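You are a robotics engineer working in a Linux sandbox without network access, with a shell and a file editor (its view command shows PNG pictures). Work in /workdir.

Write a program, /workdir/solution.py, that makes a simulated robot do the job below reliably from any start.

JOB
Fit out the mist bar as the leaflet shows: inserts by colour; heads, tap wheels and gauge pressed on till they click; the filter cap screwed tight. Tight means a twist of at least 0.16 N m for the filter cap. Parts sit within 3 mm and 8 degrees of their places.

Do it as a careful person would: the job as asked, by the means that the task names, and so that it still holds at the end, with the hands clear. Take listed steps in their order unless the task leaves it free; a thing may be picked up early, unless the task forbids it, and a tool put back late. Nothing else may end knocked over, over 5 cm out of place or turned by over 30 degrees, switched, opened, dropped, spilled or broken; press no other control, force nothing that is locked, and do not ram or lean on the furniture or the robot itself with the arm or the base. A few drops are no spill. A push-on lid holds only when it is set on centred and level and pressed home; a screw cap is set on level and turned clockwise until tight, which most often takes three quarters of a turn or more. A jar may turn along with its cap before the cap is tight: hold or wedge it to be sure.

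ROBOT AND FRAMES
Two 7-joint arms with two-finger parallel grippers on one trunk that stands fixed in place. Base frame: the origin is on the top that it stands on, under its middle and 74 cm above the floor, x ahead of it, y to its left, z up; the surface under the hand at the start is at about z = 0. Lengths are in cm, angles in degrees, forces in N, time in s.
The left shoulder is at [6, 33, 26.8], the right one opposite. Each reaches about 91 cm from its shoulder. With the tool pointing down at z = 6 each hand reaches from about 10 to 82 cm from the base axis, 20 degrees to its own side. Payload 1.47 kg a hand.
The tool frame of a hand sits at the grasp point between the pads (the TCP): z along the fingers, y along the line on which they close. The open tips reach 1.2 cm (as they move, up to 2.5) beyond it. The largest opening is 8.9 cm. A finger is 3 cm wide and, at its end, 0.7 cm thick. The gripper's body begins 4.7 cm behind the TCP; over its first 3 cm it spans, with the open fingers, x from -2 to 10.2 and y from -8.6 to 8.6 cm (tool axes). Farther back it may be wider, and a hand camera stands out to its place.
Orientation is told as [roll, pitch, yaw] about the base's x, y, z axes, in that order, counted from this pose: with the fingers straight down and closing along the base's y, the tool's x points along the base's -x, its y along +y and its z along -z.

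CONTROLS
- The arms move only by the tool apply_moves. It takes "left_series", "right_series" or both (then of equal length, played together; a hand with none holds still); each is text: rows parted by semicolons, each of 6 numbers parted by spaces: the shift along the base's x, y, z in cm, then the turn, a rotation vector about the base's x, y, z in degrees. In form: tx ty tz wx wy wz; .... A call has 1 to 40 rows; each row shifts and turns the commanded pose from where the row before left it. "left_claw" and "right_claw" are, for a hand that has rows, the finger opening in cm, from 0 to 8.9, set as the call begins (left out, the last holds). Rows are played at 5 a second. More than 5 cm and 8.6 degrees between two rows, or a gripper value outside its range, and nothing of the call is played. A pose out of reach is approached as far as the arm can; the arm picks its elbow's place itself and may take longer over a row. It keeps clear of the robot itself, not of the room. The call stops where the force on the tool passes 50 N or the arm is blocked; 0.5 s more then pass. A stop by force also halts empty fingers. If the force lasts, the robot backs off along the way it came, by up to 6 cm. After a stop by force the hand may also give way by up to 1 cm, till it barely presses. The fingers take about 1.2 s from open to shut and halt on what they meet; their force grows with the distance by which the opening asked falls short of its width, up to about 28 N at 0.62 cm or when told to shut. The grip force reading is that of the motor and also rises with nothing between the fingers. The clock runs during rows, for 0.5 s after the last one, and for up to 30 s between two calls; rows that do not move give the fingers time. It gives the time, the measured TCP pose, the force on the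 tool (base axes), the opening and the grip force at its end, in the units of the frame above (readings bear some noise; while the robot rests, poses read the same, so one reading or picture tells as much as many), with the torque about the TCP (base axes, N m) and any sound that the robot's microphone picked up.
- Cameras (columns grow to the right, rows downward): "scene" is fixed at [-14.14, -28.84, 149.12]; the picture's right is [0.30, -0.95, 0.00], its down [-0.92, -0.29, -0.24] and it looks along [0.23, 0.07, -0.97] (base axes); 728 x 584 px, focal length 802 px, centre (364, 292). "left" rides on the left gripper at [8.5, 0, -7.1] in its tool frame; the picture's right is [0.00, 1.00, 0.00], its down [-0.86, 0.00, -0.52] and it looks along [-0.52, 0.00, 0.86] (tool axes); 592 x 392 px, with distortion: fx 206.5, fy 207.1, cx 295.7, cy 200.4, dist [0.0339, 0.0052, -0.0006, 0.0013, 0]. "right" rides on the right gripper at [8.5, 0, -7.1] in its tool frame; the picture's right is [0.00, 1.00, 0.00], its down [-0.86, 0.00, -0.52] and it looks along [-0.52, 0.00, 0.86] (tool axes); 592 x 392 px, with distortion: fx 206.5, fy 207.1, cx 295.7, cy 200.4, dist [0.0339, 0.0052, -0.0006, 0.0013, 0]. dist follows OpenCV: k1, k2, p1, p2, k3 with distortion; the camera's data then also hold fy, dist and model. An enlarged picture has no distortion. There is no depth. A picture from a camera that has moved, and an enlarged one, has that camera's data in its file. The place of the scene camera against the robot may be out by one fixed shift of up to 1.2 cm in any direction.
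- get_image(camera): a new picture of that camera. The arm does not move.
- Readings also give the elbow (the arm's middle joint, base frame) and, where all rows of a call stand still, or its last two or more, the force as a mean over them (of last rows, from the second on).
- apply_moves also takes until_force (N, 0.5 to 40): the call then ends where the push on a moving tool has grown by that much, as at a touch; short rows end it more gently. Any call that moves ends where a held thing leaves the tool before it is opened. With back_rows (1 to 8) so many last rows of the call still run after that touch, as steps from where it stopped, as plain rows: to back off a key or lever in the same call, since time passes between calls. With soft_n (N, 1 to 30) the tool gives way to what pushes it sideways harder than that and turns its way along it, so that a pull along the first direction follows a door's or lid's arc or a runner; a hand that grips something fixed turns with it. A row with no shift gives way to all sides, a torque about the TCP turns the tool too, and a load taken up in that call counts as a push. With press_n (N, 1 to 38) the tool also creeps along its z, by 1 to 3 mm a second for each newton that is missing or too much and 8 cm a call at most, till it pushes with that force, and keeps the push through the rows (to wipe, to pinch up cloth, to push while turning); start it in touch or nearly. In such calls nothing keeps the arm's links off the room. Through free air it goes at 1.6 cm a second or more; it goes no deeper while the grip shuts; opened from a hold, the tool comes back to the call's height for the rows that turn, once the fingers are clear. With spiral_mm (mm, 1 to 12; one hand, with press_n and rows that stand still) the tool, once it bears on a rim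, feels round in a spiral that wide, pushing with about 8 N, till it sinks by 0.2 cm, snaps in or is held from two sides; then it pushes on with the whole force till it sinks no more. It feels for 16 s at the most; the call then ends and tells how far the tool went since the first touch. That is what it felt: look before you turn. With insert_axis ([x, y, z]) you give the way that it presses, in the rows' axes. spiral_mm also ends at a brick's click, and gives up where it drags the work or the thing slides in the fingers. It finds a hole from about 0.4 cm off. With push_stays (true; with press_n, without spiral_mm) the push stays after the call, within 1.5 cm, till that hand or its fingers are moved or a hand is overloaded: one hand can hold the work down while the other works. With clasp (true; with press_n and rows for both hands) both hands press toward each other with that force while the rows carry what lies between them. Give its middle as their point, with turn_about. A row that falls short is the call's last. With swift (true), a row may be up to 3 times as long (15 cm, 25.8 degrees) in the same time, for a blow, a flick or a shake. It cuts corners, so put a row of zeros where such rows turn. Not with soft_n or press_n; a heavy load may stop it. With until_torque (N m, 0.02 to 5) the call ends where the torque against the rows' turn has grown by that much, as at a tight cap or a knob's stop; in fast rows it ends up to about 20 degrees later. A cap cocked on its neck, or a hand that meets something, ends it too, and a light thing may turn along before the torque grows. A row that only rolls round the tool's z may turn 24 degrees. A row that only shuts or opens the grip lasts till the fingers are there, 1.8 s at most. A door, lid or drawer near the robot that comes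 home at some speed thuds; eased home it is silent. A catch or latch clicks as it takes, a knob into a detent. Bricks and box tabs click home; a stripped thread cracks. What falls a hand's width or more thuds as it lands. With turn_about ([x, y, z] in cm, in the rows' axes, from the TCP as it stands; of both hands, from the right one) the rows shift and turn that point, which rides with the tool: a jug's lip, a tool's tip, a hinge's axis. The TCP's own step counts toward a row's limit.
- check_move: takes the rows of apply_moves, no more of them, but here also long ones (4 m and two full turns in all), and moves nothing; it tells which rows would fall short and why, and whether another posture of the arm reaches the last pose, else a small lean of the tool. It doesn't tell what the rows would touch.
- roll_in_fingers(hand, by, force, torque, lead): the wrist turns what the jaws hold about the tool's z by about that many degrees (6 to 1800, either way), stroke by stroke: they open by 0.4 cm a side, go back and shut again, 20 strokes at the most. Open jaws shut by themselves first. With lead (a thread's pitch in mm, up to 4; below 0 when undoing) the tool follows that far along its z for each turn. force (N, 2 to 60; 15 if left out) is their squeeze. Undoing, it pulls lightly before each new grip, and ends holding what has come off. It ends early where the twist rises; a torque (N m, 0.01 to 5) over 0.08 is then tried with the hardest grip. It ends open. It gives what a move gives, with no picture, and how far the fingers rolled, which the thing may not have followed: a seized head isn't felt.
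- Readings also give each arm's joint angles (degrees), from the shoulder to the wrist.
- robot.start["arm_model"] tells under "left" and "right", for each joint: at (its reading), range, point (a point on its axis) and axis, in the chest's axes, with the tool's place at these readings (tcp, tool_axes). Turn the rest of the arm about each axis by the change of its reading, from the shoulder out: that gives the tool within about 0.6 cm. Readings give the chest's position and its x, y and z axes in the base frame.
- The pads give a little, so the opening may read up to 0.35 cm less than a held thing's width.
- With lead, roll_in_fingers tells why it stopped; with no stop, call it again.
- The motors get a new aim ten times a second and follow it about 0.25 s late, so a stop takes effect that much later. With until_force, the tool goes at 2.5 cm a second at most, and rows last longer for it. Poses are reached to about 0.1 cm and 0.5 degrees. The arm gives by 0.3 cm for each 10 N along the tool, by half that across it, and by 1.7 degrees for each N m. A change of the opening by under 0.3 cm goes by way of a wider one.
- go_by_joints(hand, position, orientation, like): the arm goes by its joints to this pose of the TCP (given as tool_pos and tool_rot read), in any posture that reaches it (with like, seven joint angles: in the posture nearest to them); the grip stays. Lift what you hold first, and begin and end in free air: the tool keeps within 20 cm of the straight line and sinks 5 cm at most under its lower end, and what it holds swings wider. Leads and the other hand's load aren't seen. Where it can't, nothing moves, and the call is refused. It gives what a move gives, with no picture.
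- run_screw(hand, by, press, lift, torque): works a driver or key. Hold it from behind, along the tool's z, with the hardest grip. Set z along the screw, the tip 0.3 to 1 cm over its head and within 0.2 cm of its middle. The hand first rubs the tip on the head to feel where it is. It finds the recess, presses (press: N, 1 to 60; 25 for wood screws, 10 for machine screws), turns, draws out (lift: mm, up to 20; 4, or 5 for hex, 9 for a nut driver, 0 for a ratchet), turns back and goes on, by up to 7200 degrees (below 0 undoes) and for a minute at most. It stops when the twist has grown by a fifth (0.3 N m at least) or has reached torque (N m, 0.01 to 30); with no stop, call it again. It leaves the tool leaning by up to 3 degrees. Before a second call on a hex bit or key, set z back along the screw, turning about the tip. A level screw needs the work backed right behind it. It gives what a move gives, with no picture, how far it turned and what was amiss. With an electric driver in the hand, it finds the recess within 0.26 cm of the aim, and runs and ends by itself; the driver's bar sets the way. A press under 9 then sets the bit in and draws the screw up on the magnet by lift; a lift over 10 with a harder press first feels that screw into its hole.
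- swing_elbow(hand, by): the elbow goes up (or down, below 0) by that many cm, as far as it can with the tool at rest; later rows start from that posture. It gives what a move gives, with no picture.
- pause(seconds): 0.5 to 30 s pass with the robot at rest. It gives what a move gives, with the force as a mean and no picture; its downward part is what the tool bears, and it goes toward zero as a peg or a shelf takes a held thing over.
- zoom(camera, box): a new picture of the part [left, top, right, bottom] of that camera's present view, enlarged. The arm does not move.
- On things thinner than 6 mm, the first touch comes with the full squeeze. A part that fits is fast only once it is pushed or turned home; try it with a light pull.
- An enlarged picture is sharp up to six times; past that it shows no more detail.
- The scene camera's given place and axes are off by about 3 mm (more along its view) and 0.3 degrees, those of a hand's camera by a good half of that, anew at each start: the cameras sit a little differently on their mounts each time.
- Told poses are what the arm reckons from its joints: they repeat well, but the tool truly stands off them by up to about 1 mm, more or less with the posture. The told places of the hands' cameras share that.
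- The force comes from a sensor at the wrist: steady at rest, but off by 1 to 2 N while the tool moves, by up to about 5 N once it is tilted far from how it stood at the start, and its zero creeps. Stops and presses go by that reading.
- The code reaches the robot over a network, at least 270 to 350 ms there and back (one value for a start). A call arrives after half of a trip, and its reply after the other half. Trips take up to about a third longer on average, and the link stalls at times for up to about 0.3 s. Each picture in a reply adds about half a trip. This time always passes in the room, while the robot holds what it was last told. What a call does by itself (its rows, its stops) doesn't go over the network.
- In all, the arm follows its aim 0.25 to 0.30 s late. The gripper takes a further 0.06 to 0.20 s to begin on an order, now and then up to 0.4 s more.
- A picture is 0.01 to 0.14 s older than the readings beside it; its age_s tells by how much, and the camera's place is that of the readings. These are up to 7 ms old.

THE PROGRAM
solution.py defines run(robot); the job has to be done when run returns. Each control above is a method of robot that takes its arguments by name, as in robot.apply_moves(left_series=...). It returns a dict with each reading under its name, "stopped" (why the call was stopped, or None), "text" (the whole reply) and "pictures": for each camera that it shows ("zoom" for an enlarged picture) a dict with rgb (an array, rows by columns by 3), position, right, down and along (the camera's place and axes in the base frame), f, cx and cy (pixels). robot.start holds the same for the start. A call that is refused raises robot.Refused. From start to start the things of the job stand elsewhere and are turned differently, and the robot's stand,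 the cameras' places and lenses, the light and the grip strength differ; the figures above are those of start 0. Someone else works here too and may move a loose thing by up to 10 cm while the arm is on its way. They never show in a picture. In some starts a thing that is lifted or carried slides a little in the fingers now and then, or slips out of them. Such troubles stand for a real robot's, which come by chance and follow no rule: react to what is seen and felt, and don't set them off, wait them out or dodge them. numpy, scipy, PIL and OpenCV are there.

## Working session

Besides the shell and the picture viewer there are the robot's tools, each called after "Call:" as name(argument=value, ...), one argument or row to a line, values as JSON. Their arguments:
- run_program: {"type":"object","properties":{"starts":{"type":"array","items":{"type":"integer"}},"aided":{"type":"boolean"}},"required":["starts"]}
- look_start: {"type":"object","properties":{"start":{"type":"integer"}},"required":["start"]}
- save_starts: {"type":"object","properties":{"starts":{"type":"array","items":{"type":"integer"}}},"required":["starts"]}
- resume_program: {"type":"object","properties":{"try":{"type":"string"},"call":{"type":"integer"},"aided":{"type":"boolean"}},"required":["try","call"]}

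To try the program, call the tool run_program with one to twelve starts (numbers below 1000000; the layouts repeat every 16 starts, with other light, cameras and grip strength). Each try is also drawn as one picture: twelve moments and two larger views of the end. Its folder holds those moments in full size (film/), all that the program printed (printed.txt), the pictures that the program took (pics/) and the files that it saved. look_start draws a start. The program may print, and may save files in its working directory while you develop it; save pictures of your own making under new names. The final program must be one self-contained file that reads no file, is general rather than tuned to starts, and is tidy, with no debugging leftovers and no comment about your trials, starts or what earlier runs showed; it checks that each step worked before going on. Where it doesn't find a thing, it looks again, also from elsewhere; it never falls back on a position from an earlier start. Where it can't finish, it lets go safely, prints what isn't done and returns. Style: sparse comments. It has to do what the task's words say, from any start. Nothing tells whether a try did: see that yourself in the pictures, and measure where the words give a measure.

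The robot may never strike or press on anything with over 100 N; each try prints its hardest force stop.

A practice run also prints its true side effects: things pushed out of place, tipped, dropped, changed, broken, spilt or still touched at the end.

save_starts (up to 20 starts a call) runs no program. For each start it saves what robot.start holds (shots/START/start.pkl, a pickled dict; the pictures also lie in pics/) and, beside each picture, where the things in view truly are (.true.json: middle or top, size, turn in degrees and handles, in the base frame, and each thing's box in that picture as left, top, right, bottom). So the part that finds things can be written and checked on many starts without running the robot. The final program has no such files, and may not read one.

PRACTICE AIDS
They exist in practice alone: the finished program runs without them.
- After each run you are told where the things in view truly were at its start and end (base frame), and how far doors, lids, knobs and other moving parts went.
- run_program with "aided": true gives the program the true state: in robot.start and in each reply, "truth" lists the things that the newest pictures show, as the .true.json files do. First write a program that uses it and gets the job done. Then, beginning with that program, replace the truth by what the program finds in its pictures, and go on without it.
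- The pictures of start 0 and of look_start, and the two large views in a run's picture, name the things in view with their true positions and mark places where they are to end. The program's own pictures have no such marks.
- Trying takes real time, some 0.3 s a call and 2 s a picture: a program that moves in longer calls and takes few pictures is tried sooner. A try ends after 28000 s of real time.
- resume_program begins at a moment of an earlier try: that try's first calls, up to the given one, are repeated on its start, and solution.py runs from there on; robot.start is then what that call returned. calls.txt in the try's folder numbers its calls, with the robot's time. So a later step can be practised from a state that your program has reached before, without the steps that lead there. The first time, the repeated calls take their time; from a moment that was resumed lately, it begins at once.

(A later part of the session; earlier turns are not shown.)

```bash
cd /workdir/dev && cat p5_arm.py p6_grasp.py
```

```text
# ---------------------------------------------------------------- arms

TOOL_DOWN = np.diag([-1.0, 1.0, -1.0])
WIDE_OPEN, PAD_HALF, PAD_LENGTH = 8.9, 1.5, 4.3
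SHOULDER, WRIST_BACK, WRIST_ASIDE = 26.8, 27.7, 7.6
GIVE = 0.03  # cm per N along the tool


class Stuck(Exception):
    """A step did not go as planned."""


class Lost(Stuck):
    def __init__(self, kind, place):
        super().__init__(f"a {kind} part is not where it should be")
        self.kind, self.place = kind, place


def attitude(yaw, tilt):
    """Tool axes; a positive tilt raises the camera's side."""
    return spin(UP * np.radians(yaw)) @ TOOL_DOWN @ spin([0, np.radians(tilt), 0])


def series(rows):
    return ";".join(" ".join(f"{v:.4f}" for v in row) for row in rows)


def tip_reach(gap):
    return float(np.interp(gap, (0, 1, 2, 3, 4, 5, 6, 8.9), (2.44, 2.52, 2.53, 2.49, 2.41, 2.29, 2.12, 1.23)))


def hand_pieces(gap):
    """The gripper as (corners in tool axes, margin), fingers first."""
    def piece(zs, xs, near, far, margin):
        return np.array([(x, y, z) for z, ys in zip(zs, (near, far)) for x in xs for y in ys], float), margin

    tip, y, pieces = tip_reach(gap), gap / 2, []
    for s in (1, -1):
        pad, back = s * (y + np.array([0, 0.7])), s * (y + np.array([0.7, 1.3]))
        pieces += [piece((tip, tip - PAD_LENGTH), (-PAD_HALF, PAD_HALF), pad, pad, 0.12),
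                   piece((tip - 1, tip - PAD_LENGTH), (-0.8, 0.8), back, back, 0.1),
                   piece((tip - 3.7, tip - 7.3), (-1.5, 1.5), (s * y, s * (y + 2.4)), (0, s * (y + 5.2)), 0.4)]
    return pieces + [piece((-4.7, -8), (-2, 3.8), (-5.3, 5.3), (-5.3, 5.3), 0.7),
                     piece((-8, -18), (-3.8, 3.8), (-5.3, 5.3), (-5.3, 5.3), 0.8),
                     piece((-18, -31), (-4, 4), (-4, 4), (-4, 4), 1.0),
                     piece((-6.4, -9.8), (3.8, 10.5), (-1.9, 1.9), (-1.9, 1.9), 0.7)]


@lru_cache
def hand_points(gap):
    points, margins = [], []
    for corners, margin in hand_pieces(gap):
        c = corners.reshape(2, 2, 2, 3)
        sizes = [np.linalg.norm(np.diff(c, axis=k), axis=-1).max() for k in range(3)]
        shares = [np.linspace(0, 1, int(size / (0.3 + 1.4 * margin)) + 2) for size in sizes]
        grid = np.array([f for f in itertools.product(*shares) if min(f) == 0 or max(f) == 1])
        a, b, d = (np.c_[1 - f, f] for f in grid.T)
        points.append(np.einsum("ni,nj,nk,ijkl->nl", a, b, d, c))
        margins.append(np.full(len(grid), margin))
    return np.vstack(points), np.concatenate(margins)


class Arm:
    """One arm with its camera. A pose is (x, y, z, yaw, tilt)."""

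    def __init__(self, robot, name):
        self.robot, self.name, self.state = robot, name, robot.start
        self.side = 1 if name == "left" else -1
        shoulder = np.array(robot.start["arm_model"][name]["point"][1], float)
        self.base = (shoulder + robot.start["chest position"]) * [1, 1, 0]
        self.fix = np.zeros(6)
        self.lens = View(robot.start["pictures"][name])
        self.mount = (self.lens.told_eye - self.position) @ self.rotation
        self.mount_axes = self.lens.told_axes @ self.rotation
        self.heard, self.held, self.parked = [], None, False

    def reading(self, key):
        return np.array(self.state[f"{self.name}_{key}"], float)

    @property
    def position(self):
        return self.reading("tool_pos")

    @property
    def rotation(self):
        return Rotation.from_euler("xyz", self.reading("tool_rot"), degrees=True).as_matrix() @ TOOL_DOWN

    @property
    def gap(self):
        return float(self.reading("finger_gap"))

    @property
    def pose(self):
        r = self.rotation
        yaw = bearing(r[:, 1]) - 90
        wound = self.azimuth(self.position) + 180 + self.side * self.reading("joint angles")[6]
        return np.r_[self.position, wound + turned(yaw - wound), np.degrees(np.arctan2(r[2, 0], -r[2, 2]))]

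    def azimuth(self, point):
        return bearing(point[:2] - self.base[:2])

    def twist(self, pose):
        """Yaw against the arm's own direction; the wrist cannot pass through 0 or 360."""
        return (pose[3] - self.azimuth(pose)) % 360

    def wrist(self, pose):
        """The wrist's middle, and the direction from the tool's axis toward it."""
        along = attitude(*pose[3:])[:, 2]
        behind = pose[:3] - WRIST_BACK * along
        elbow = self.base + 52 * UP + 0.2 * (behind - self.base) * [1, 1, 0] - behind
        aside = unit(elbow - along * (elbow @ along))
        return behind + WRIST_ASIDE * aside, aside

    def within_reach(self, pose):
        wrist, aside = self.wrist(pose)
        twist, roll = self.twist(pose), bearing(aside @ attitude(*pose[3:])) % 360
        return (flat(wrist - WRIST_ASIDE * aside, self.base) > 18.3 and abs(twist - roll) < 130
                and np.linalg.norm(wrist - self.base - SHOULDER * UP) < 63.3
                and min(twist, roll) > 12 and max(twist, roll) < 348
                and min(flat(point, self.base * [1, -1, 1]) for point in (pose, wrist)) > 21)

    def clearance(self, pose, gap, obstacles, held=None, floor=-9.0):
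        """Room to spare between the hand, with what it holds, and the obstacles."""
        points, margins = hand_points(round(gap, 1))
        extra = held.corners[::2] if held else np.zeros((0, 3))
        points = np.vstack([pose[:3] + np.vstack([points, extra]) @ attitude(*pose[3:]).T, self.wrist(pose)[0]])
        margins = np.r_[margins, np.full(len(extra), 0.2), 7.0]
        room = np.min(points[:, 2] - margins) - floor
        for thing in obstacles:
            if thing.distance(pose[:3]) < (14 if abs(pose[4]) < 20 else 34):
                room = min(room, np.min(thing.distance(points) - margins))
        return room

    def holding(self):
        return self.held is not None and abs(self.gap - 2 * self.held.shape.radius) < 0.45

    def carried(self):
        return self.held.moved(self.rotation, self.position)

    def path(self, start, goal, stride, turn):
        """Poses from start to goal, swinging about the arm's base."""
        a, b = (np.r_[flat(p, self.base), self.azimuth(p), p[2:]] for p in (start, goal))
        b[3] = b[1] + self.twist(goal)
        if not -12 < a[3] - a[1] < 372:
            a[3] = a[1] + self.twist(start)
        length = np.linalg.norm((b - a)[:3] * [1, np.radians(max(a[0], b[0])), 1])
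        count = int(max(1, np.ceil(length / stride), np.ceil(np.hypot(*(b - a)[3:]) / turn)))
        steps = a + (b - a) * np.arange(1, count + 1)[:, None] / count
        return [np.r_[(self.base + s[0] * heading(s[1]))[:2], s[2:]] for s in steps]

    def rows(self, goals, stride, turn, rest=0):
        pose, rotation, rows = self.pose, self.rotation, []
        for goal in goals:
            for step in self.path(pose, np.array(goal, float), stride, turn):
                after = attitude(*step[3:])
                change = Rotation.from_matrix(after @ rotation.T).as_rotvec(degrees=True)
                rows.append(np.r_[step[:3] - pose[:3], change])
                pose, rotation = step, after
            rows += [np.zeros(6)] * rest
        return rows

    def call(self, control, **arguments):
        try:
            self.state = getattr(self.robot, control)(**arguments)
        except self.robot.Refused as refusal:
            raise Stuck(str(refusal)) from refusal
        self.heard += [line for line in self.state["text"].splitlines() if line.startswith("heard")]
        return self.state["stopped"]

    def heard_click(self):
        return any("snap" in sound or "click" in sound for sound in self.heard)

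    def play(self, rows, gap=None, **options):
        if gap is not None:
            options[f"{self.name}_claw"] = float(np.clip(gap, 0, WIDE_OPEN))
        for first in range(0, len(rows), 40):
            stopped = self.call("apply_moves", **{f"{self.name}_series": series(rows[first:first + 40])}, **options)
            if stopped:
                return stopped
        return None

    def go(self, *goals, gap=None):
        """Moves through free air."""
        stopped = self.play(self.rows(goals, 7, 18, rest=1), gap, swift=True)
        if stopped or np.linalg.norm(self.position - goals[-1][:3]) > 1.0:
            raise Stuck(f"the {self.name} arm fell short of its pose")

    @property
    def tangled(self):
        return abs(self.reading("joint angles")[2]) > 50

    def untangle(self):
        """Brings the elbow back over the arm, with the tool kept in its place."""
        like = [-self.side * self.azimuth(self.position), -15, 0, 105, 0, 75, self.side * (self.twist(self.pose) - 180)]
        self.call("go_by_joints", hand=self.name, position=self.position.tolist(),
                  orientation=self.reading("tool_rot").tolist(), like=[float(joint) for joint in like])

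    def reaches(self, *goals):
        rows = self.rows(goals, 25, 60)
        return "fall short" not in self.robot.check_move(**{f"{self.name}_series": series(rows)})["text"]

    def feel(self, *goals, force, stride=0.5):
        """Moves slowly; true where a touch ended the move."""
        return bool(self.play(self.rows(goals, stride, 3, rest=1), until_force=force))

    def grip(self, gap):
        self.play([np.zeros(6)] * 3, gap)

    def picture(self, point, zoom):
        """An enlarged picture centred on the point."""
        q = self.mount_axes @ ((point - self.position) @ self.rotation - self.mount)
        half = self.lens.size / 2 / zoom
        centre = np.clip(self.lens.c + self.lens.f * q[:2] / max(q[2], 1.0), half, self.lens.size - half)
        reply = self.robot.zoom(camera=self.name, box=np.r_[centre - half, centre + half].tolist())
        view = View(reply["pictures"]["zoom"], self.fix.copy())
        view.hand = [Block(self.position + corners @ self.rotation.T) for corners, _ in hand_pieces(self.gap)[:6]]
        return view

    def viewpoint(self, point, yaw, tilt, distance):
        """The pose that shows the point clear of the fingers, in the upper half of the picture."""
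        sight = unit(self.mount_axes[2] - 0.44 * self.mount_axes[1])
        return np.r_[point - attitude(yaw, tilt) @ (self.mount + distance * sight), yaw, tilt]


# ---------------------------------------------------------------- grasps

LOWEST_TILT, HIGHEST_TILT = -32, 76
FINAL_TILTS = (0, -15, -25, -30, 20, 45, 60, 65, 70, 75)


@dataclass
class Grasp:
    arm: Arm
    pose: np.ndarray
    gap: float
    held: Solid  # the part in tool axes
    final_tilt: float  # the tool's tilt for setting it down
    lying: bool  # whether it then lies
    room: float
    merit: float

    def unlike(self, other):
        """By how many degrees two grasps of a part differ."""
        return (abs(turned(self.pose[3] - other.pose[3])) + abs(self.pose[4] - other.pose[4])
                + abs(self.final_tilt - other.final_tilt) + 90 * (self.arm is not other.arm))


def down_in_tool(tilt):
    return attitude(0, tilt).T @ -UP


@lru_cache(maxsize=None)
def pad_spot(kind, axis_tilt, first, last):
    """Where on the pads a part is held best when it is turned between two supports.

    `axis_tilt` is the tool's tilt at which the part stands upright; `first` and `last` are the tool's
    tilt and the height of the part's centre over the support. Returns the centre in tool axes and the
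    length of the contact.
    """
    shape = SHAPES[kind]
    tip = tip_reach(2 * shape.radius)
    if axis_tilt == last[0] == 0:
        return np.array([0, 0, tip + shape.tips - shape.height / 2]), 1.5
    centres = np.array([(x, 0, z) for x in np.arange(-3.5, 3.5, 0.1) for z in np.arange(-1, 4.5, 0.1)])
    heights = np.linspace(*shape.band, 30)
    contact = centres[:, None] - (heights - shape.height / 2)[:, None] * down_in_tool(axis_tilt)
    depth = np.minimum(PAD_HALF - np.abs(contact[..., 0]), PAD_LENGTH / 2 - np.abs(contact[..., 2] - tip + PAD_LENGTH / 2))
    length = ramp(depth, 0, 0.3).mean(1) * np.ptp(shape.band)
    spare = np.min([height + (centres - tip * UP) @ down_in_tool(tilt) - PAD_HALF * abs(down_in_tool(tilt)[0])
                    for tilt, height in (first, last)], axis=0)
    best = np.argmax(np.where(spare >= 0.15, np.minimum(length, 1.5) + 0.6 * np.minimum(spare, 0.9), -1))
    return centres[best], float(length[best])


def approaches(part):
    """Yields (part, yaw, lean): the fingers close across the part, and tilting by `lean` would right it."""
    if part.lean < 1:
        yield from ((part, yaw, 0) for yaw in range(0, 360, 15))
    elif part.lean > 179:
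        yield from ((part, yaw, lean) for yaw in range(0, 360, 15) for lean in (180, -180))
    else:
        for way in [part, part.flipped()] if part.kind in INSERTS and part.lean > 60 else [part]:
            for aside in (0, 7, -7, 14, -14):
                yield way, bearing(way.axis) + 180 + aside, way.lean
                yield way, bearing(way.axis) + aside, -way.lean


def grasps(part, arms, obstacles):
    """The ways to take the part that leave room, to set it down standing or else lying."""
    shape = part.shape
    support = max(level for level in (*LEVELS, BAR_TOP) if level < max(part.centre[2] - part.depth, 0) + 0.1)
    near = [thing for thing in obstacles if thing.distance(part.centre) < 36]
    for (way, yaw, lean), final, lying in itertools.product(approaches(part), FINAL_TILTS, (False, True)):
        axis_tilt = final + 90 * np.sign(lean) * lying
        tilt = axis_tilt - lean
        if not LOWEST_TILT <= tilt <= HIGHEST_TILT or lying and abs(lean) < 60:
            continue
        centre, contact = pad_spot(part.kind, axis_tilt, (round(tilt), round(part.centre[2] - support, 2)),
                                   (final, shape.radius if lying else shape.height / 2))
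        pose = np.r_[part.centre - attitude(yaw, tilt) @ centre, yaw, tilt]
        held = Solid(part.kind, centre, -down_in_tool(axis_tilt))
        askew = angle(attitude(yaw, tilt) @ held.axis, way.axis)
        slack = 0.5 * np.ptp(shape.band) * np.sin(np.radians(askew))
        for arm in [arm for arm in arms if contact > 0.35 and arm.within_reach(pose)]:
            for extra in (0.8, 0.5, 0.25):
                gap = 2 * (shape.radius + extra + slack)
                room = arm.clearance(pose, gap, near)
                if not -0.6 < room < 0.2:
                    break
            merit = (2 * min(room, 0.5) + extra + 1.5 * min(contact, 1.2) - 0.04 * askew - 2.2 * lying
                     - 0.01 * max(abs(tilt), abs(final)) - 0.01 * flat(pose, arm.base))
            if room > 0:
                yield Grasp(arm, pose, gap, held, final, lying, room, merit)


def pose_for(held, point, yaw, tilt):
    """The pose that brings the held part's lowest point, under its centre, to the point."""
    carried = held.moved(attitude(yaw, tilt), 0)
    return np.r_[point + UP * carried.depth - carried.centre, yaw, tilt]


def level_tilt(held, near):
    """The tilt, close to `near`, at which the held part stands or lies level."""
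    upright = np.degrees(np.arctan2(held.axis[0], -held.axis[2]))
    return near + turned(4 * (upright - near)) / 4
```

```bash
cd /workdir/dev && cat p7_job.py; cat dbg.py; cat build.sh
```

```text
# ---------------------------------------------------------------- the job

TRAVEL_FLOOR = 6.5  # above any loose part
CAP_TWIST, CAP_PITCH_MM, CAP_SEAT = 0.24, 2, 4.6


@dataclass(eq=False)
class Slot:
    kind: str
    x: float
    y: float
    mouth: float  # height at which the part begins to go on
    seat: float = BAR_TOP

    @property
    def clicks(self):
        return self.kind in ("wheel", "head", "gauge")


def slots(bar):
    """The places in the leaflet's order."""
    row = [(k - 2) * PITCH for k in range(5)]
    return ([Slot("wheel", STEM_ROW, y, STEM_TOP) for y in row]
            + [Slot(colour, 0, y, SOCKET_TOP) for colour, y in zip(bar.colours, row)]
            + [Slot("head", 0, y, SOCKET_TOP) for y in row]
            + [Slot("gauge", *GAUGE_STEM, STEM_TOP), Slot("screen", *NECK, NECK_TOP),
               Slot("cap", *NECK, NECK_TOP, CAP_SEAT)])


class Bench:
    """What stands on the table, and how the arms move and look among it."""

    def __init__(self, robot):
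        self.arms = [Arm(robot, name) for name in ("left", "right")]
        self.stands = [pillar(arm.base, r, height) for arm in self.arms for r, height in ((6.5, 1), (5, 24))]
        self.stands.append(pillar(np.array([-2.0, 0, 0]), 5, 40))
        self.bar, self.furniture, self.loose, self.filled, self.overview = None, [], [], [], []

    @property
    def fitted(self):
        return [standing(slot.kind, self.bar.at(slot.x, slot.y, slot.seat)) for slot in self.filled]

    @property
    def fixtures(self):
        return self.stands + self.furniture + self.fitted + (self.bar.blocks() if self.bar else [])

    def obstacles(self, *without):
        return self.fixtures + [part for part in self.loose if part not in without]

    def nearest_arm(self, point):
        return min(self.arms, key=lambda arm: flat(point, arm.base))

    def route(self, arm, start, goal, gap, held):
        """Waypoints over everything on the way, as low as that allows; None where there is no way."""
        obstacles = self.obstacles()
        for height, radius in itertools.product((11, 13.5, 16, 20, 26, 34), (0, 40, 27)):
            ends = [np.r_[p[:2], max(p[2], height), p[3:]] for p in (start, goal)]
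            turns = [np.r_[(arm.base + radius * heading(arm.azimuth(p)))[:2], p[2:4], 0] for p in ends if radius]
            stops = ends[:1] + turns + ends[1:]
            steps = [ends[0]]
            for stop in stops[1:]:
                steps += arm.path(steps[-1], stop, 3, 12)
            if (all(arm.clearance(p, gap, [], held, TRAVEL_FLOOR) > 0.8 for p in ends)
                    and all(map(arm.within_reach, steps[4:-1]))
                    and all(arm.clearance(p, gap, obstacles, held, TRAVEL_FLOOR) > 0.8 for p in steps[2:-1])):
                stops = [start] + stops + [goal]
                return [b for a, b in zip(stops, stops[1:]) if np.abs(a - b).max() > 0.01] or [goal]
        return None

    def move(self, arm, goal, gap=None):
        stops = self.route(arm, arm.pose, goal, max(arm.gap, gap or 0), arm.held)
        if stops is None:
            raise Stuck(f"the {arm.name} arm has no clear way")
        arm.go(*stops, gap=gap)

    def park(self, arm):
        if not arm.parked:
            self.move(arm, np.r_[arm.base + [24, 21 * arm.side, 32], 135 * arm.side, 0])
            arm.parked = True
            if arm.tangled:
                arm.untangle()

    def travel(self, arm, goal, gap=None):
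        """Moves one arm, with the other out of its way."""
        for other in self.arms:
            if other is not arm:
                self.park(other)
        arm.parked = False
        self.move(arm, goal, gap)

    def look(self, arm, point, yaw, tilt=0, distance=22, zoom=2.2):
        """A picture of the point from the free viewpoint that is nearest to the one asked for."""
        options = itertools.product(range(-180, 180, 15), {tilt, 0, 20, -15, -25}, (0, 5, 12))
        obstacles = self.obstacles()
        for turn, lean, farther in sorted(options, key=lambda o: abs(o[0]) + 2 * abs(o[1] - tilt) + 6 * o[2]):
            pose = arm.viewpoint(point, yaw + turn, lean, distance + farther)
            if (arm.within_reach(pose) and arm.clearance(pose, arm.gap, obstacles, floor=TRAVEL_FLOOR) > 1.2
                    and self.route(arm, arm.pose, pose, arm.gap, None)):
                self.travel(arm, pose)
                view = arm.picture(point, zoom)
                view.fixtures = self.fixtures
                return view
        raise Stuck("there is no free viewpoint")

    def survey(self):
        """Finds everything on the table, and calibrates both hand cameras on the bar."""
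        for arm in self.arms:
            arm.play(arm.rows([np.r_[arm.position[:2], 36, arm.pose[3:]]], 4, 8))
        for x in (35, 46, 26):
            views = {arm: [self.look(arm, np.array([x, arm.side * y, 0]), 90 * arm.side, 7, 46, 1.8)
                           for y in (59, 42, 25, 8)] for arm in self.arms}
            self.overview = sum(views.values(), [])
            self.bar = find_bar(self.overview)
            if self.bar:
                break
        else:
            raise Stuck("the bar was not found")
        self.furniture = find_leaflet(self.overview, self.bar) + find_cloth(self.overview)
        for arm in reversed(self.arms):
            views[arm] += [self.look(arm, self.bar.at(-1, 0, BAR_TOP), self.bar.yaw + arm.side * yaw, tilt, distance, 1.8)
                           for yaw, tilt, distance in ((90, -25, 17), (180, 0, 24), (270, -25, 17))]
            for view in views[arm]:
                view.fix = arm.fix
            self.bar, _ = fit_bar(self.bar, views[arm], 1.0, 0.6, fix=arm.fix)
        for view in self.overview:
            view.fixtures = self.fixtures
        self.loose = find_parts(self.overview, SHAPES)

    def update(self, view):
        """Brings the list of loose parts in line with a new picture; returns the parts that it shows."""
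        found = find_parts([view], SHAPES)
        self.loose = [part for part in self.loose
                      if view.masked[view.pixels(view.project(part.centre))] or not -1 < match(part, [view], 0.45).score < 0.1]
        for part in found:
            if part.score > 0.45 and not any(flat(part.centre, known.centre) < 1.5 for known in self.loose):
                self.loose.append(part)
        return found

    def search(self, kind, last):
        """Looks over the table, from where the part was last, until one more of its kind shows."""
        known = [part for part in self.loose if part.kind == kind]
        grid = [np.array([x, y, 0.0]) for x in (14, 34, 54) for y in self.bar.origin[1] + np.arange(-54, 60, 16)]
        for point in [last * [1, 1, 0]] + sorted(grid, key=lambda point: flat(point, last)):
            arm = self.nearest_arm(point)
            with suppress(Stuck):
                self.update(self.look(arm, point, 90 * arm.side, 7, 32, 1.8))
            if any(part.kind == kind and part not in known for part in self.loose):
                return

    def examine(self, arm, part, yaw, thorough):
        """Measures a loose part from close by, and from two sides unless it plainly stands."""
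        views = [self.look(arm, part.centre, yaw)]
        found = [p for p in self.update(views[0]) if p.kind == part.kind and flat(p.centre, part.centre) < 1.5]
        self.loose = [p for p in self.loose if p is not part and p not in found]
        if not found:
            raise Lost(part.kind, part.centre)
        solid = locate(found[0], views)
        self.loose.append(solid)
        if thorough or solid.lean > 8 or solid.score < 0.6:
            views += [self.look(arm, solid.centre, bearing(solid.axis) + side, -30, 24, 3) for side in (0, 180)]
            solid = locate(solid, views)
        if solid.shape.bore:
            low, high = (hollowness(solid, views, height) for height in (0, solid.shape.height))
            if (0.2 if high is None else high) > (0.2 if low is None else low):
                solid = fit_solid(solid.flipped(), views, [0.2, 0.2, 0.2, 5, 5, 5], 0.2)
        self.loose[-1] = resting(solid, views[0])
        return self.loose[-1], views


class Job(Bench):
    def __init__(self, robot):
        super().__init__(robot)
        self.failed = []

    def fitting_yaw(self, arm):
        return self.bar.yaw + 90 * arm.side

    def serves(self, arm, slot):
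        return arm.within_reach(np.r_[self.bar.at(slot.x, slot.y, 13), self.fitting_yaw(arm), 0])

    def direct(self, grasp, slot):
        return grasp.final_tilt == 0 and not grasp.lying and self.serves(grasp.arm, slot)

    def ranked_grasps(self, part, slot):
        def merit(grasp):
            arm = grasp.arm
            fitting = np.r_[self.bar.at(slot.x, slot.y), self.fitting_yaw(arm), 0]
            tried = sum(flat(grasp.pose, other.pose) < 3 and grasp.unlike(other) < 25 for other in self.failed)
            return (grasp.merit + 1.5 * self.direct(grasp, slot) - 1.5 * tried
                    - 0.002 * abs(arm.twist(grasp.pose) - arm.twist(fitting)))

        return sorted(grasps(part, self.arms, self.obstacles(part)), key=merit, reverse=True)

    def choose_grasp(self, part, slot):
        for grasp in self.ranked_grasps(part, slot)[:12]:
            arm = grasp.arm
            stops = self.route(arm, arm.pose, grasp.pose, grasp.gap, None)
            routine = grasp.pose[4] == 0 and 21 < flat(grasp.pose, arm.base) < 66
            if stops and (routine or arm.reaches(*stops)):
                return grasp
        raise Stuck(f"there is no way to grip the {part.kind} part")

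    def handy(self, part, slot):
        """Whether a part that rests so is easy to take further."""
        return any(grasp.room > 0.6 and (self.direct(grasp, slot) if part.lean < 10 else not grasp.lying)
                   for grasp in grasps(part, self.arms, self.obstacles()))

    def resting_place(self, arm, tilt, slot):
        """The pose that sets the held part on a level, free spot from where it can go on to the slot."""
        start, held, obstacles = arm.pose, arm.held, self.obstacles()
        points = np.array([(x, y, 0.0) for x in np.arange(16, 50, 1.5) for y in np.arange(-56, 56, 1.5)])
        free = np.min([thing.distance(points + UP * 0.5) for thing in obstacles], axis=0) - held.shape.radius
        served = [np.abs(np.linalg.norm(points - a.base, axis=1) - 41) < 19 for a in self.arms if self.serves(a, slot)]
        keep = np.any(served, axis=0) & (free > 3)
        cost = (np.linalg.norm(points[keep, :2] - start[:2], axis=1) / 30 - np.minimum(free[keep], 6) / 3
                + 8 * np.maximum(roughness(self.overview, points[keep]), 0.2))
        gap = 2 * held.shape.radius + 1.4
        for point in points[keep][np.argsort(cost)[:200]]:
            for twist in sorted(range(30, 360, 30), key=lambda twist: abs(twist - arm.twist(start))):
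                pose = pose_for(held, point, arm.azimuth(point) + twist, tilt)
                if (arm.within_reach(pose) and arm.clearance(pose, gap, obstacles) > 1.0
                        and self.handy(held.moved(attitude(*pose[3:]), pose[:3]), slot)):
                    stops = self.route(arm, start, pose, gap, held)
                    if stops and (abs(tilt) < 10 or arm.reaches(*stops)):
                        return pose
        raise Stuck("there is no free spot to set a part down")

    def pick(self, part, slot, views):
        """Hovers over the part, checks its place once more, and grips it; returns the grasp."""
        grasp = self.choose_grasp(part, slot)
        arm, hover = grasp.arm, max(grasp.pose[2], part.centre[2] + part.depth + 4)
        self.failed.append(grasp)
        self.travel(arm, np.r_[grasp.pose[:2], hover, grasp.pose[3:]], grasp.gap)
        view = arm.picture(part.centre, 2.2)
        self.loose.remove(part)
        part = resting(locate(part, views + [view]), view)
        if part.score < 0.3:
            raise Lost(part.kind, part.centre)
        self.loose.append(part)
        options = [g for g in grasps(part, [arm], self.obstacles(part)) if g.unlike(grasp) < 15]
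        if not options:
            raise Stuck(f"the {part.kind} part does not rest as it seemed to")
        grasp = min(options, key=grasp.unlike)
        if abs(arm.gap - grasp.gap) > 0.3:
            arm.grip(grasp.gap)
        if arm.feel(np.r_[grasp.pose[:2], hover - 0.3, grasp.pose[3:]], grasp.pose, force=4):
            if arm.position[2] - grasp.pose[2] > 0.65:
                raise Stuck("the fingers met something on the way down")
            arm.play([np.r_[0, 0, 0.08, 0, 0, 0]])
        arm.grip(0)
        self.loose.remove(part)
        arm.held = Solid(part.kind, (part.centre - arm.position) @ arm.rotation * [1, 0, 1], grasp.held.axis)
        if not arm.holding():
            arm.held = None
            arm.grip(grasp.gap)
            raise Lost(part.kind, part.centre)
        self.failed.pop()
        return grasp

    def measure_held(self, arm, view):
        if not arm.holding():
            raise Stuck(f"the {arm.held.kind} part left the fingers")
        axes = arm.rotation
        arm.held = in_fingers(arm.carried(), view, axes).moved(axes.T, -arm.position @ axes)

    def release(self, arm, extra):
        load = max(arm.reading("ft_force")[2], 0)
        arm.held = None
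        arm.play([np.r_[0, 0, GIVE * load, 0, 0, 0]] + [np.zeros(6)] * 4, arm.gap + extra)

    def set_down(self, arm, tilt, slot):
        pose = self.resting_place(arm, tilt, slot)
        self.travel(arm, pose + [0, 0, LEVELS[1] + 1.2, 0, 0])
        point = arm.carried().centre * [1, 1, 0]
        self.measure_held(arm, arm.picture(arm.carried().centre, 2.5))
        tilt = float(np.clip(level_tilt(arm.held, pose[4]), LOWEST_TILT - 3, HIGHEST_TILT + 3))
        pose = pose_for(arm.held, point, pose[3], tilt)
        arm.feel(pose + [0, 0, LEVELS[1] + 0.7, 0, 0], pose - [0, 0, 0.4, 0, 0], force=2.5, stride=0.2)
        self.loose.append(arm.carried())
        self.loose[-1].score = 1.0
        self.release(arm, 1.4)

    def align(self, arm, slot, height):
        """Measures the held part and the bar in one picture; returns the pose with its foot on the slot at z = 0."""
        yaw = self.fitting_yaw(arm)
        self.travel(arm, pose_for(arm.held, self.bar.at(slot.x, slot.y, height), yaw, level_tilt(arm.held, 0)))
        view = arm.picture(arm.carried().at(0), 1.9)
        bar, share = fit_bar(self.bar, [view], 1.0, 0.5, self.fitted + [arm.carried()], view.fix)
        if share < 0.4:
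            bar, view.fix = self.bar, arm.fix
        self.measure_held(arm, view)
        tilt = level_tilt(arm.held, 0)
        if abs(tilt) > (3 if slot.kind == "cap" else 12):
            raise Stuck(f"the {slot.kind} part has turned in the fingers")
        return pose_for(arm.held, bar.at(slot.x, slot.y), yaw, tilt)

    def enter(self, arm, slot):
        """Brings the held part past the slot's mouth; returns the pose with its foot at z = 0."""
        top = max([slot.mouth] + [s.seat + SHAPES[s.kind].height for s in self.filled if (s.x, s.y) == (slot.x, slot.y)])
        depth = 0.15 if slot.kind == "cap" else 0.55
        for aside in (0, 0.15, -0.15, 0.3, -0.3):
            pose = self.align(arm, slot, top + 2)
            pose[:3] += aside * heading(pose[3])
            arm.play(arm.rows([pose + [0, 0, top + 0.6, 0, 0]], 1, 3, rest=1))
            arm.feel(pose + [0, 0, slot.mouth - depth - 0.3, 0, 0], force=7 if slot.clicks else 3.5, stride=0.3)
            if not arm.holding():
                raise Stuck(f"the {slot.kind} part left the fingers")
            if arm.position[2] - pose[2] < slot.mouth - depth:
                return np.r_[arm.position[:2], pose[2:]]
        raise Stuck(f"the {slot.kind} part does not go on")

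    def press(self, arm, slot, force):
        """Presses on the part's top with the closed fingertips; returns how far it stands above its seat."""
        pose = np.r_[arm.position[:2], slot.seat + SHAPES[slot.kind].height + tip_reach(0), arm.pose[3], 0]
        arm.go(pose + [0, 0, 2.2, 0, 0])
        arm.grip(0)
        arm.feel(pose - [0, 0, 0.9, 0, 0], force=force, stride=0.25)
        return arm.position[2] - pose[2]

    def screw(self, arm, slot):
        """Rolls the cap on until the twist is reached; true if it is then down on its seat."""
        grip = np.r_[arm.position[:2], CAP_SEAT + 1.2 + tip_reach(arm.gap), arm.pose[3], 0]
        arm.held = None
        for _ in range(4):
            arm.call("roll_in_fingers", hand=arm.name, by=1440, force=30, torque=CAP_TWIST, lead=CAP_PITCH_MM)
            if "torque asked" in arm.state["text"]:
                return abs(self.press(arm, slot, 4)) < 0.25
            arm.grip(7)
            arm.feel(np.r_[grip[:3], arm.pose[3], 0], force=5)
        return False

    def fit(self, arm, slot):
        arm.heard.clear()
        pose = self.enter(arm, slot)
        if slot.kind == "cap":
            return self.screw(arm, slot)
        deeper, force = (0.75, 17) if slot.clicks else (0.3, 3.5)
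        arm.feel(pose + [0, 0, slot.seat - deeper, 0, 0], force=force, stride=0.25)
        self.release(arm, 0.9)
        if slot.clicks and arm.heard_click():
            return True
        rise = self.press(arm, slot, 26 if slot.clicks else 3)
        if abs(rise) > 0.4:
            raise Lost(slot.kind, arm.position)
        return not slot.clicks or arm.heard_click() or rise < 0.1

    def attempt(self, slot):
        """Takes a part one step toward the slot; returns whether it is home, or None while it is still loose."""
        target = self.bar.at(slot.x, slot.y)
        parts = sorted((p for p in self.loose if p.kind == slot.kind),
                       key=lambda p: 0.02 * flat(p.centre, target) + 2 * (p.lean > 8) + 4 * (p.score < 0.45))
        if not parts:
            raise Lost(slot.kind, target)
        plans = ((part, self.ranked_grasps(part, slot)) for part in parts)
        part, options = next((plan for plan in plans if plan[1]), (parts[0], []))
        arm = options[0].arm if options else self.nearest_arm(part.centre)
        thorough = any(flat(grasp.pose, part.centre) < 3 for grasp in self.failed)
        part, views = self.examine(arm, part, options[0].pose[3] if options else 90 * arm.side, thorough)
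        grasp = self.pick(part, slot, views)
        if self.direct(grasp, slot):
            return self.fit(grasp.arm, slot)
        return self.set_down(grasp.arm, grasp.final_tilt, slot)

    def empty_hands(self, slot):
        for arm in self.arms:
            if arm.holding():
                self.set_down(arm, level_tilt(arm.held, arm.pose[4]), slot)
            elif arm.held:
                kind, arm.held = arm.held.kind, None
                raise Lost(kind, arm.position)
            if arm.tangled:
                self.park(arm)

    def fill(self, slot):
        for _ in range(12):
            try:
                self.empty_hands(slot)
                home = self.attempt(slot)
                if home is not None:
                    self.filled.append(slot)
                    return home
            except Lost as lost:
                print(lost)
                self.search(lost.kind, lost.place)
            except Stuck as trouble:
                print(trouble)
        return False


def run(robot):
    job = Job(robot)
    job.survey()
    for slot in slots(job.bar):
        if not job.fill(slot):
            print(f"Not done: {slot}")
    for arm in job.arms:
        job.park(arm)


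import builtins, traceback, time as _t
_log = open('log.txt', 'w')
def _f(v):
    if isinstance(v, Solid): return f"<{v.kind} {_f(v.centre)} l{v.lean:.1f} h{bearing(v.axis):.0f} s{v.score:.2f}>"
    if isinstance(v, Bar): return f"<bar {_f(v.origin[:2])} {v.yaw:.2f}>"
    if isinstance(v, Grasp): return f"<{v.arm.name} {_f(v.pose)} gap{v.gap:.1f} fin{v.final_tilt} room{v.room:.2f} held{_f(v.held.centre)}>"
    if isinstance(v, Slot): return f"<{v.kind} y{v.y:.1f}>"
    if isinstance(v, Arm): return v.name[0].upper()
    if isinstance(v, (View, Job)): return ''
    if isinstance(v, (np.ndarray, list, tuple)): return '[' + ' '.join(_f(x) for x in v) + ']'
    if isinstance(v, (float, np.floating)): return f"{v:.2f}"
    return str(v)
def _w(*a): builtins.print(*a, file=_log, flush=True)
def print(*a): _w('!!', *a); builtins.print(*a)
def _trace(owner, name, after=None):
    f = getattr(owner, name) if owner else globals()[name]
    def g(*a, **k):
        r = f(*a, **k)
        _w(name, *(after(r, *a) if after else [_f(x) for x in a] + ['->', _f(r)]))
        return r
    setattr(owner, name, g) if owner else globals().__setitem__(name, g)
_n = [0]; _call = Arm.call; _pic = Arm.picture; _reach = Arm.reaches
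def _c(s, control, **k):
    r = _call(s, control, **k); _n[0] += 1; st = s.state
    ex = [l[:110] for l in st['text'].split('\n') if l and not l.startswith(('left_', 'right_', 'left j', 'right j', 'chest', 'clock'))]
    _w(f"  #{_n[0]} {st['clock']} {_f(s)} {_f(s.pose)} F{st[s.name+'_ft_force']} g{s.gap:.2f} j{[round(j) for j in st[s.name+'_joint angles'][:5]]}", {a: b for a, b in k.items() if 'series' not in a and a != 'swift'} or '', ex or '')
    return r
def _p(s, *a):
    _n[0] += 1; _w(f"  #{_n[0]} pic"); return _pic(s, *a)
def _r(s, *a):
    _n[0] += 1; r = _reach(s, *a); _w(f"  #{_n[0]} check {r}"); return r
Arm.call = _c; Arm.picture = _p; Arm.reaches = _r
_trace(Job, 'survey', lambda r, j: [_f(j.bar), _f(j.loose), _f([a.fix * [1, 1, 1, 57, 57, 57] for a in j.arms])])
for _k in ('examine', 'pick', 'resting_place', 'fit', 'press', 'search'): _trace(Job, _k)
for _k in ('resting', 'in_fingers'): _trace(None, _k)
_trace(Job, 'measure_held', lambda r, j, a, v: [_f(a.held), f'tilt {level_tilt(a.held, 0):.1f}'])
_trace(None, 'fit_bar', lambda r, *a: [_f(r), _f(a[1][0].fix * [1, 1, 1, 57, 57, 57])])
_trace(None, 'hollowness', lambda r, *a: [_f(r)])
_run = run
def run(robot):
    try: _run(robot)
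    except Exception: _w(traceback.format_exc()); raise
cd /workdir/dev; cat p[1-8]_*.py > ../solution.py; [ "$1" = final ] || cat dbg.py >> ../solution.py; cd /tmp; python3 -c "exec(open('/workdir/solution.py').read())"
```

```bash
cd /workdir/dev && sh build.sh && cat mockall.sh && time sh mockall.sh 2>&1 | tail -20
```

```text
cd /workdir/dev; ls worlds | sed 's/.pkl//' | sort -n | xargs -P2 -I{} sh -c "python3 mock.py {} $1 $2 2>&1 | uniq | tail -${N:-6} > /tmp/mock_out{}.txt"; for k in $(ls worlds | sed 's/.pkl//' | sort -n); do cat /tmp/mock_out$k.txt; done
layout 0: fitted 18 calls 349 pics 89 clock 630 cpu 50
layout 1: fitted 18 calls 329 pics 82 clock 588 cpu 63
layout 2: fitted 18 calls 325 pics 80 clock 584 cpu 55
layout 3: fitted 18 calls 361 pics 92 clock 648 cpu 65
layout 4: fitted 18 calls 334 pics 86 clock 623 cpu 38
layout 5: fitted 18 calls 303 pics 74 clock 566 cpu 48
layout 6: fitted 18 calls 320 pics 79 clock 580 cpu 62
layout 7: fitted 18 calls 329 pics 80 clock 584 cpu 67
real	4m4.542s
user	7m27.342s
sys	0m1.696s
```

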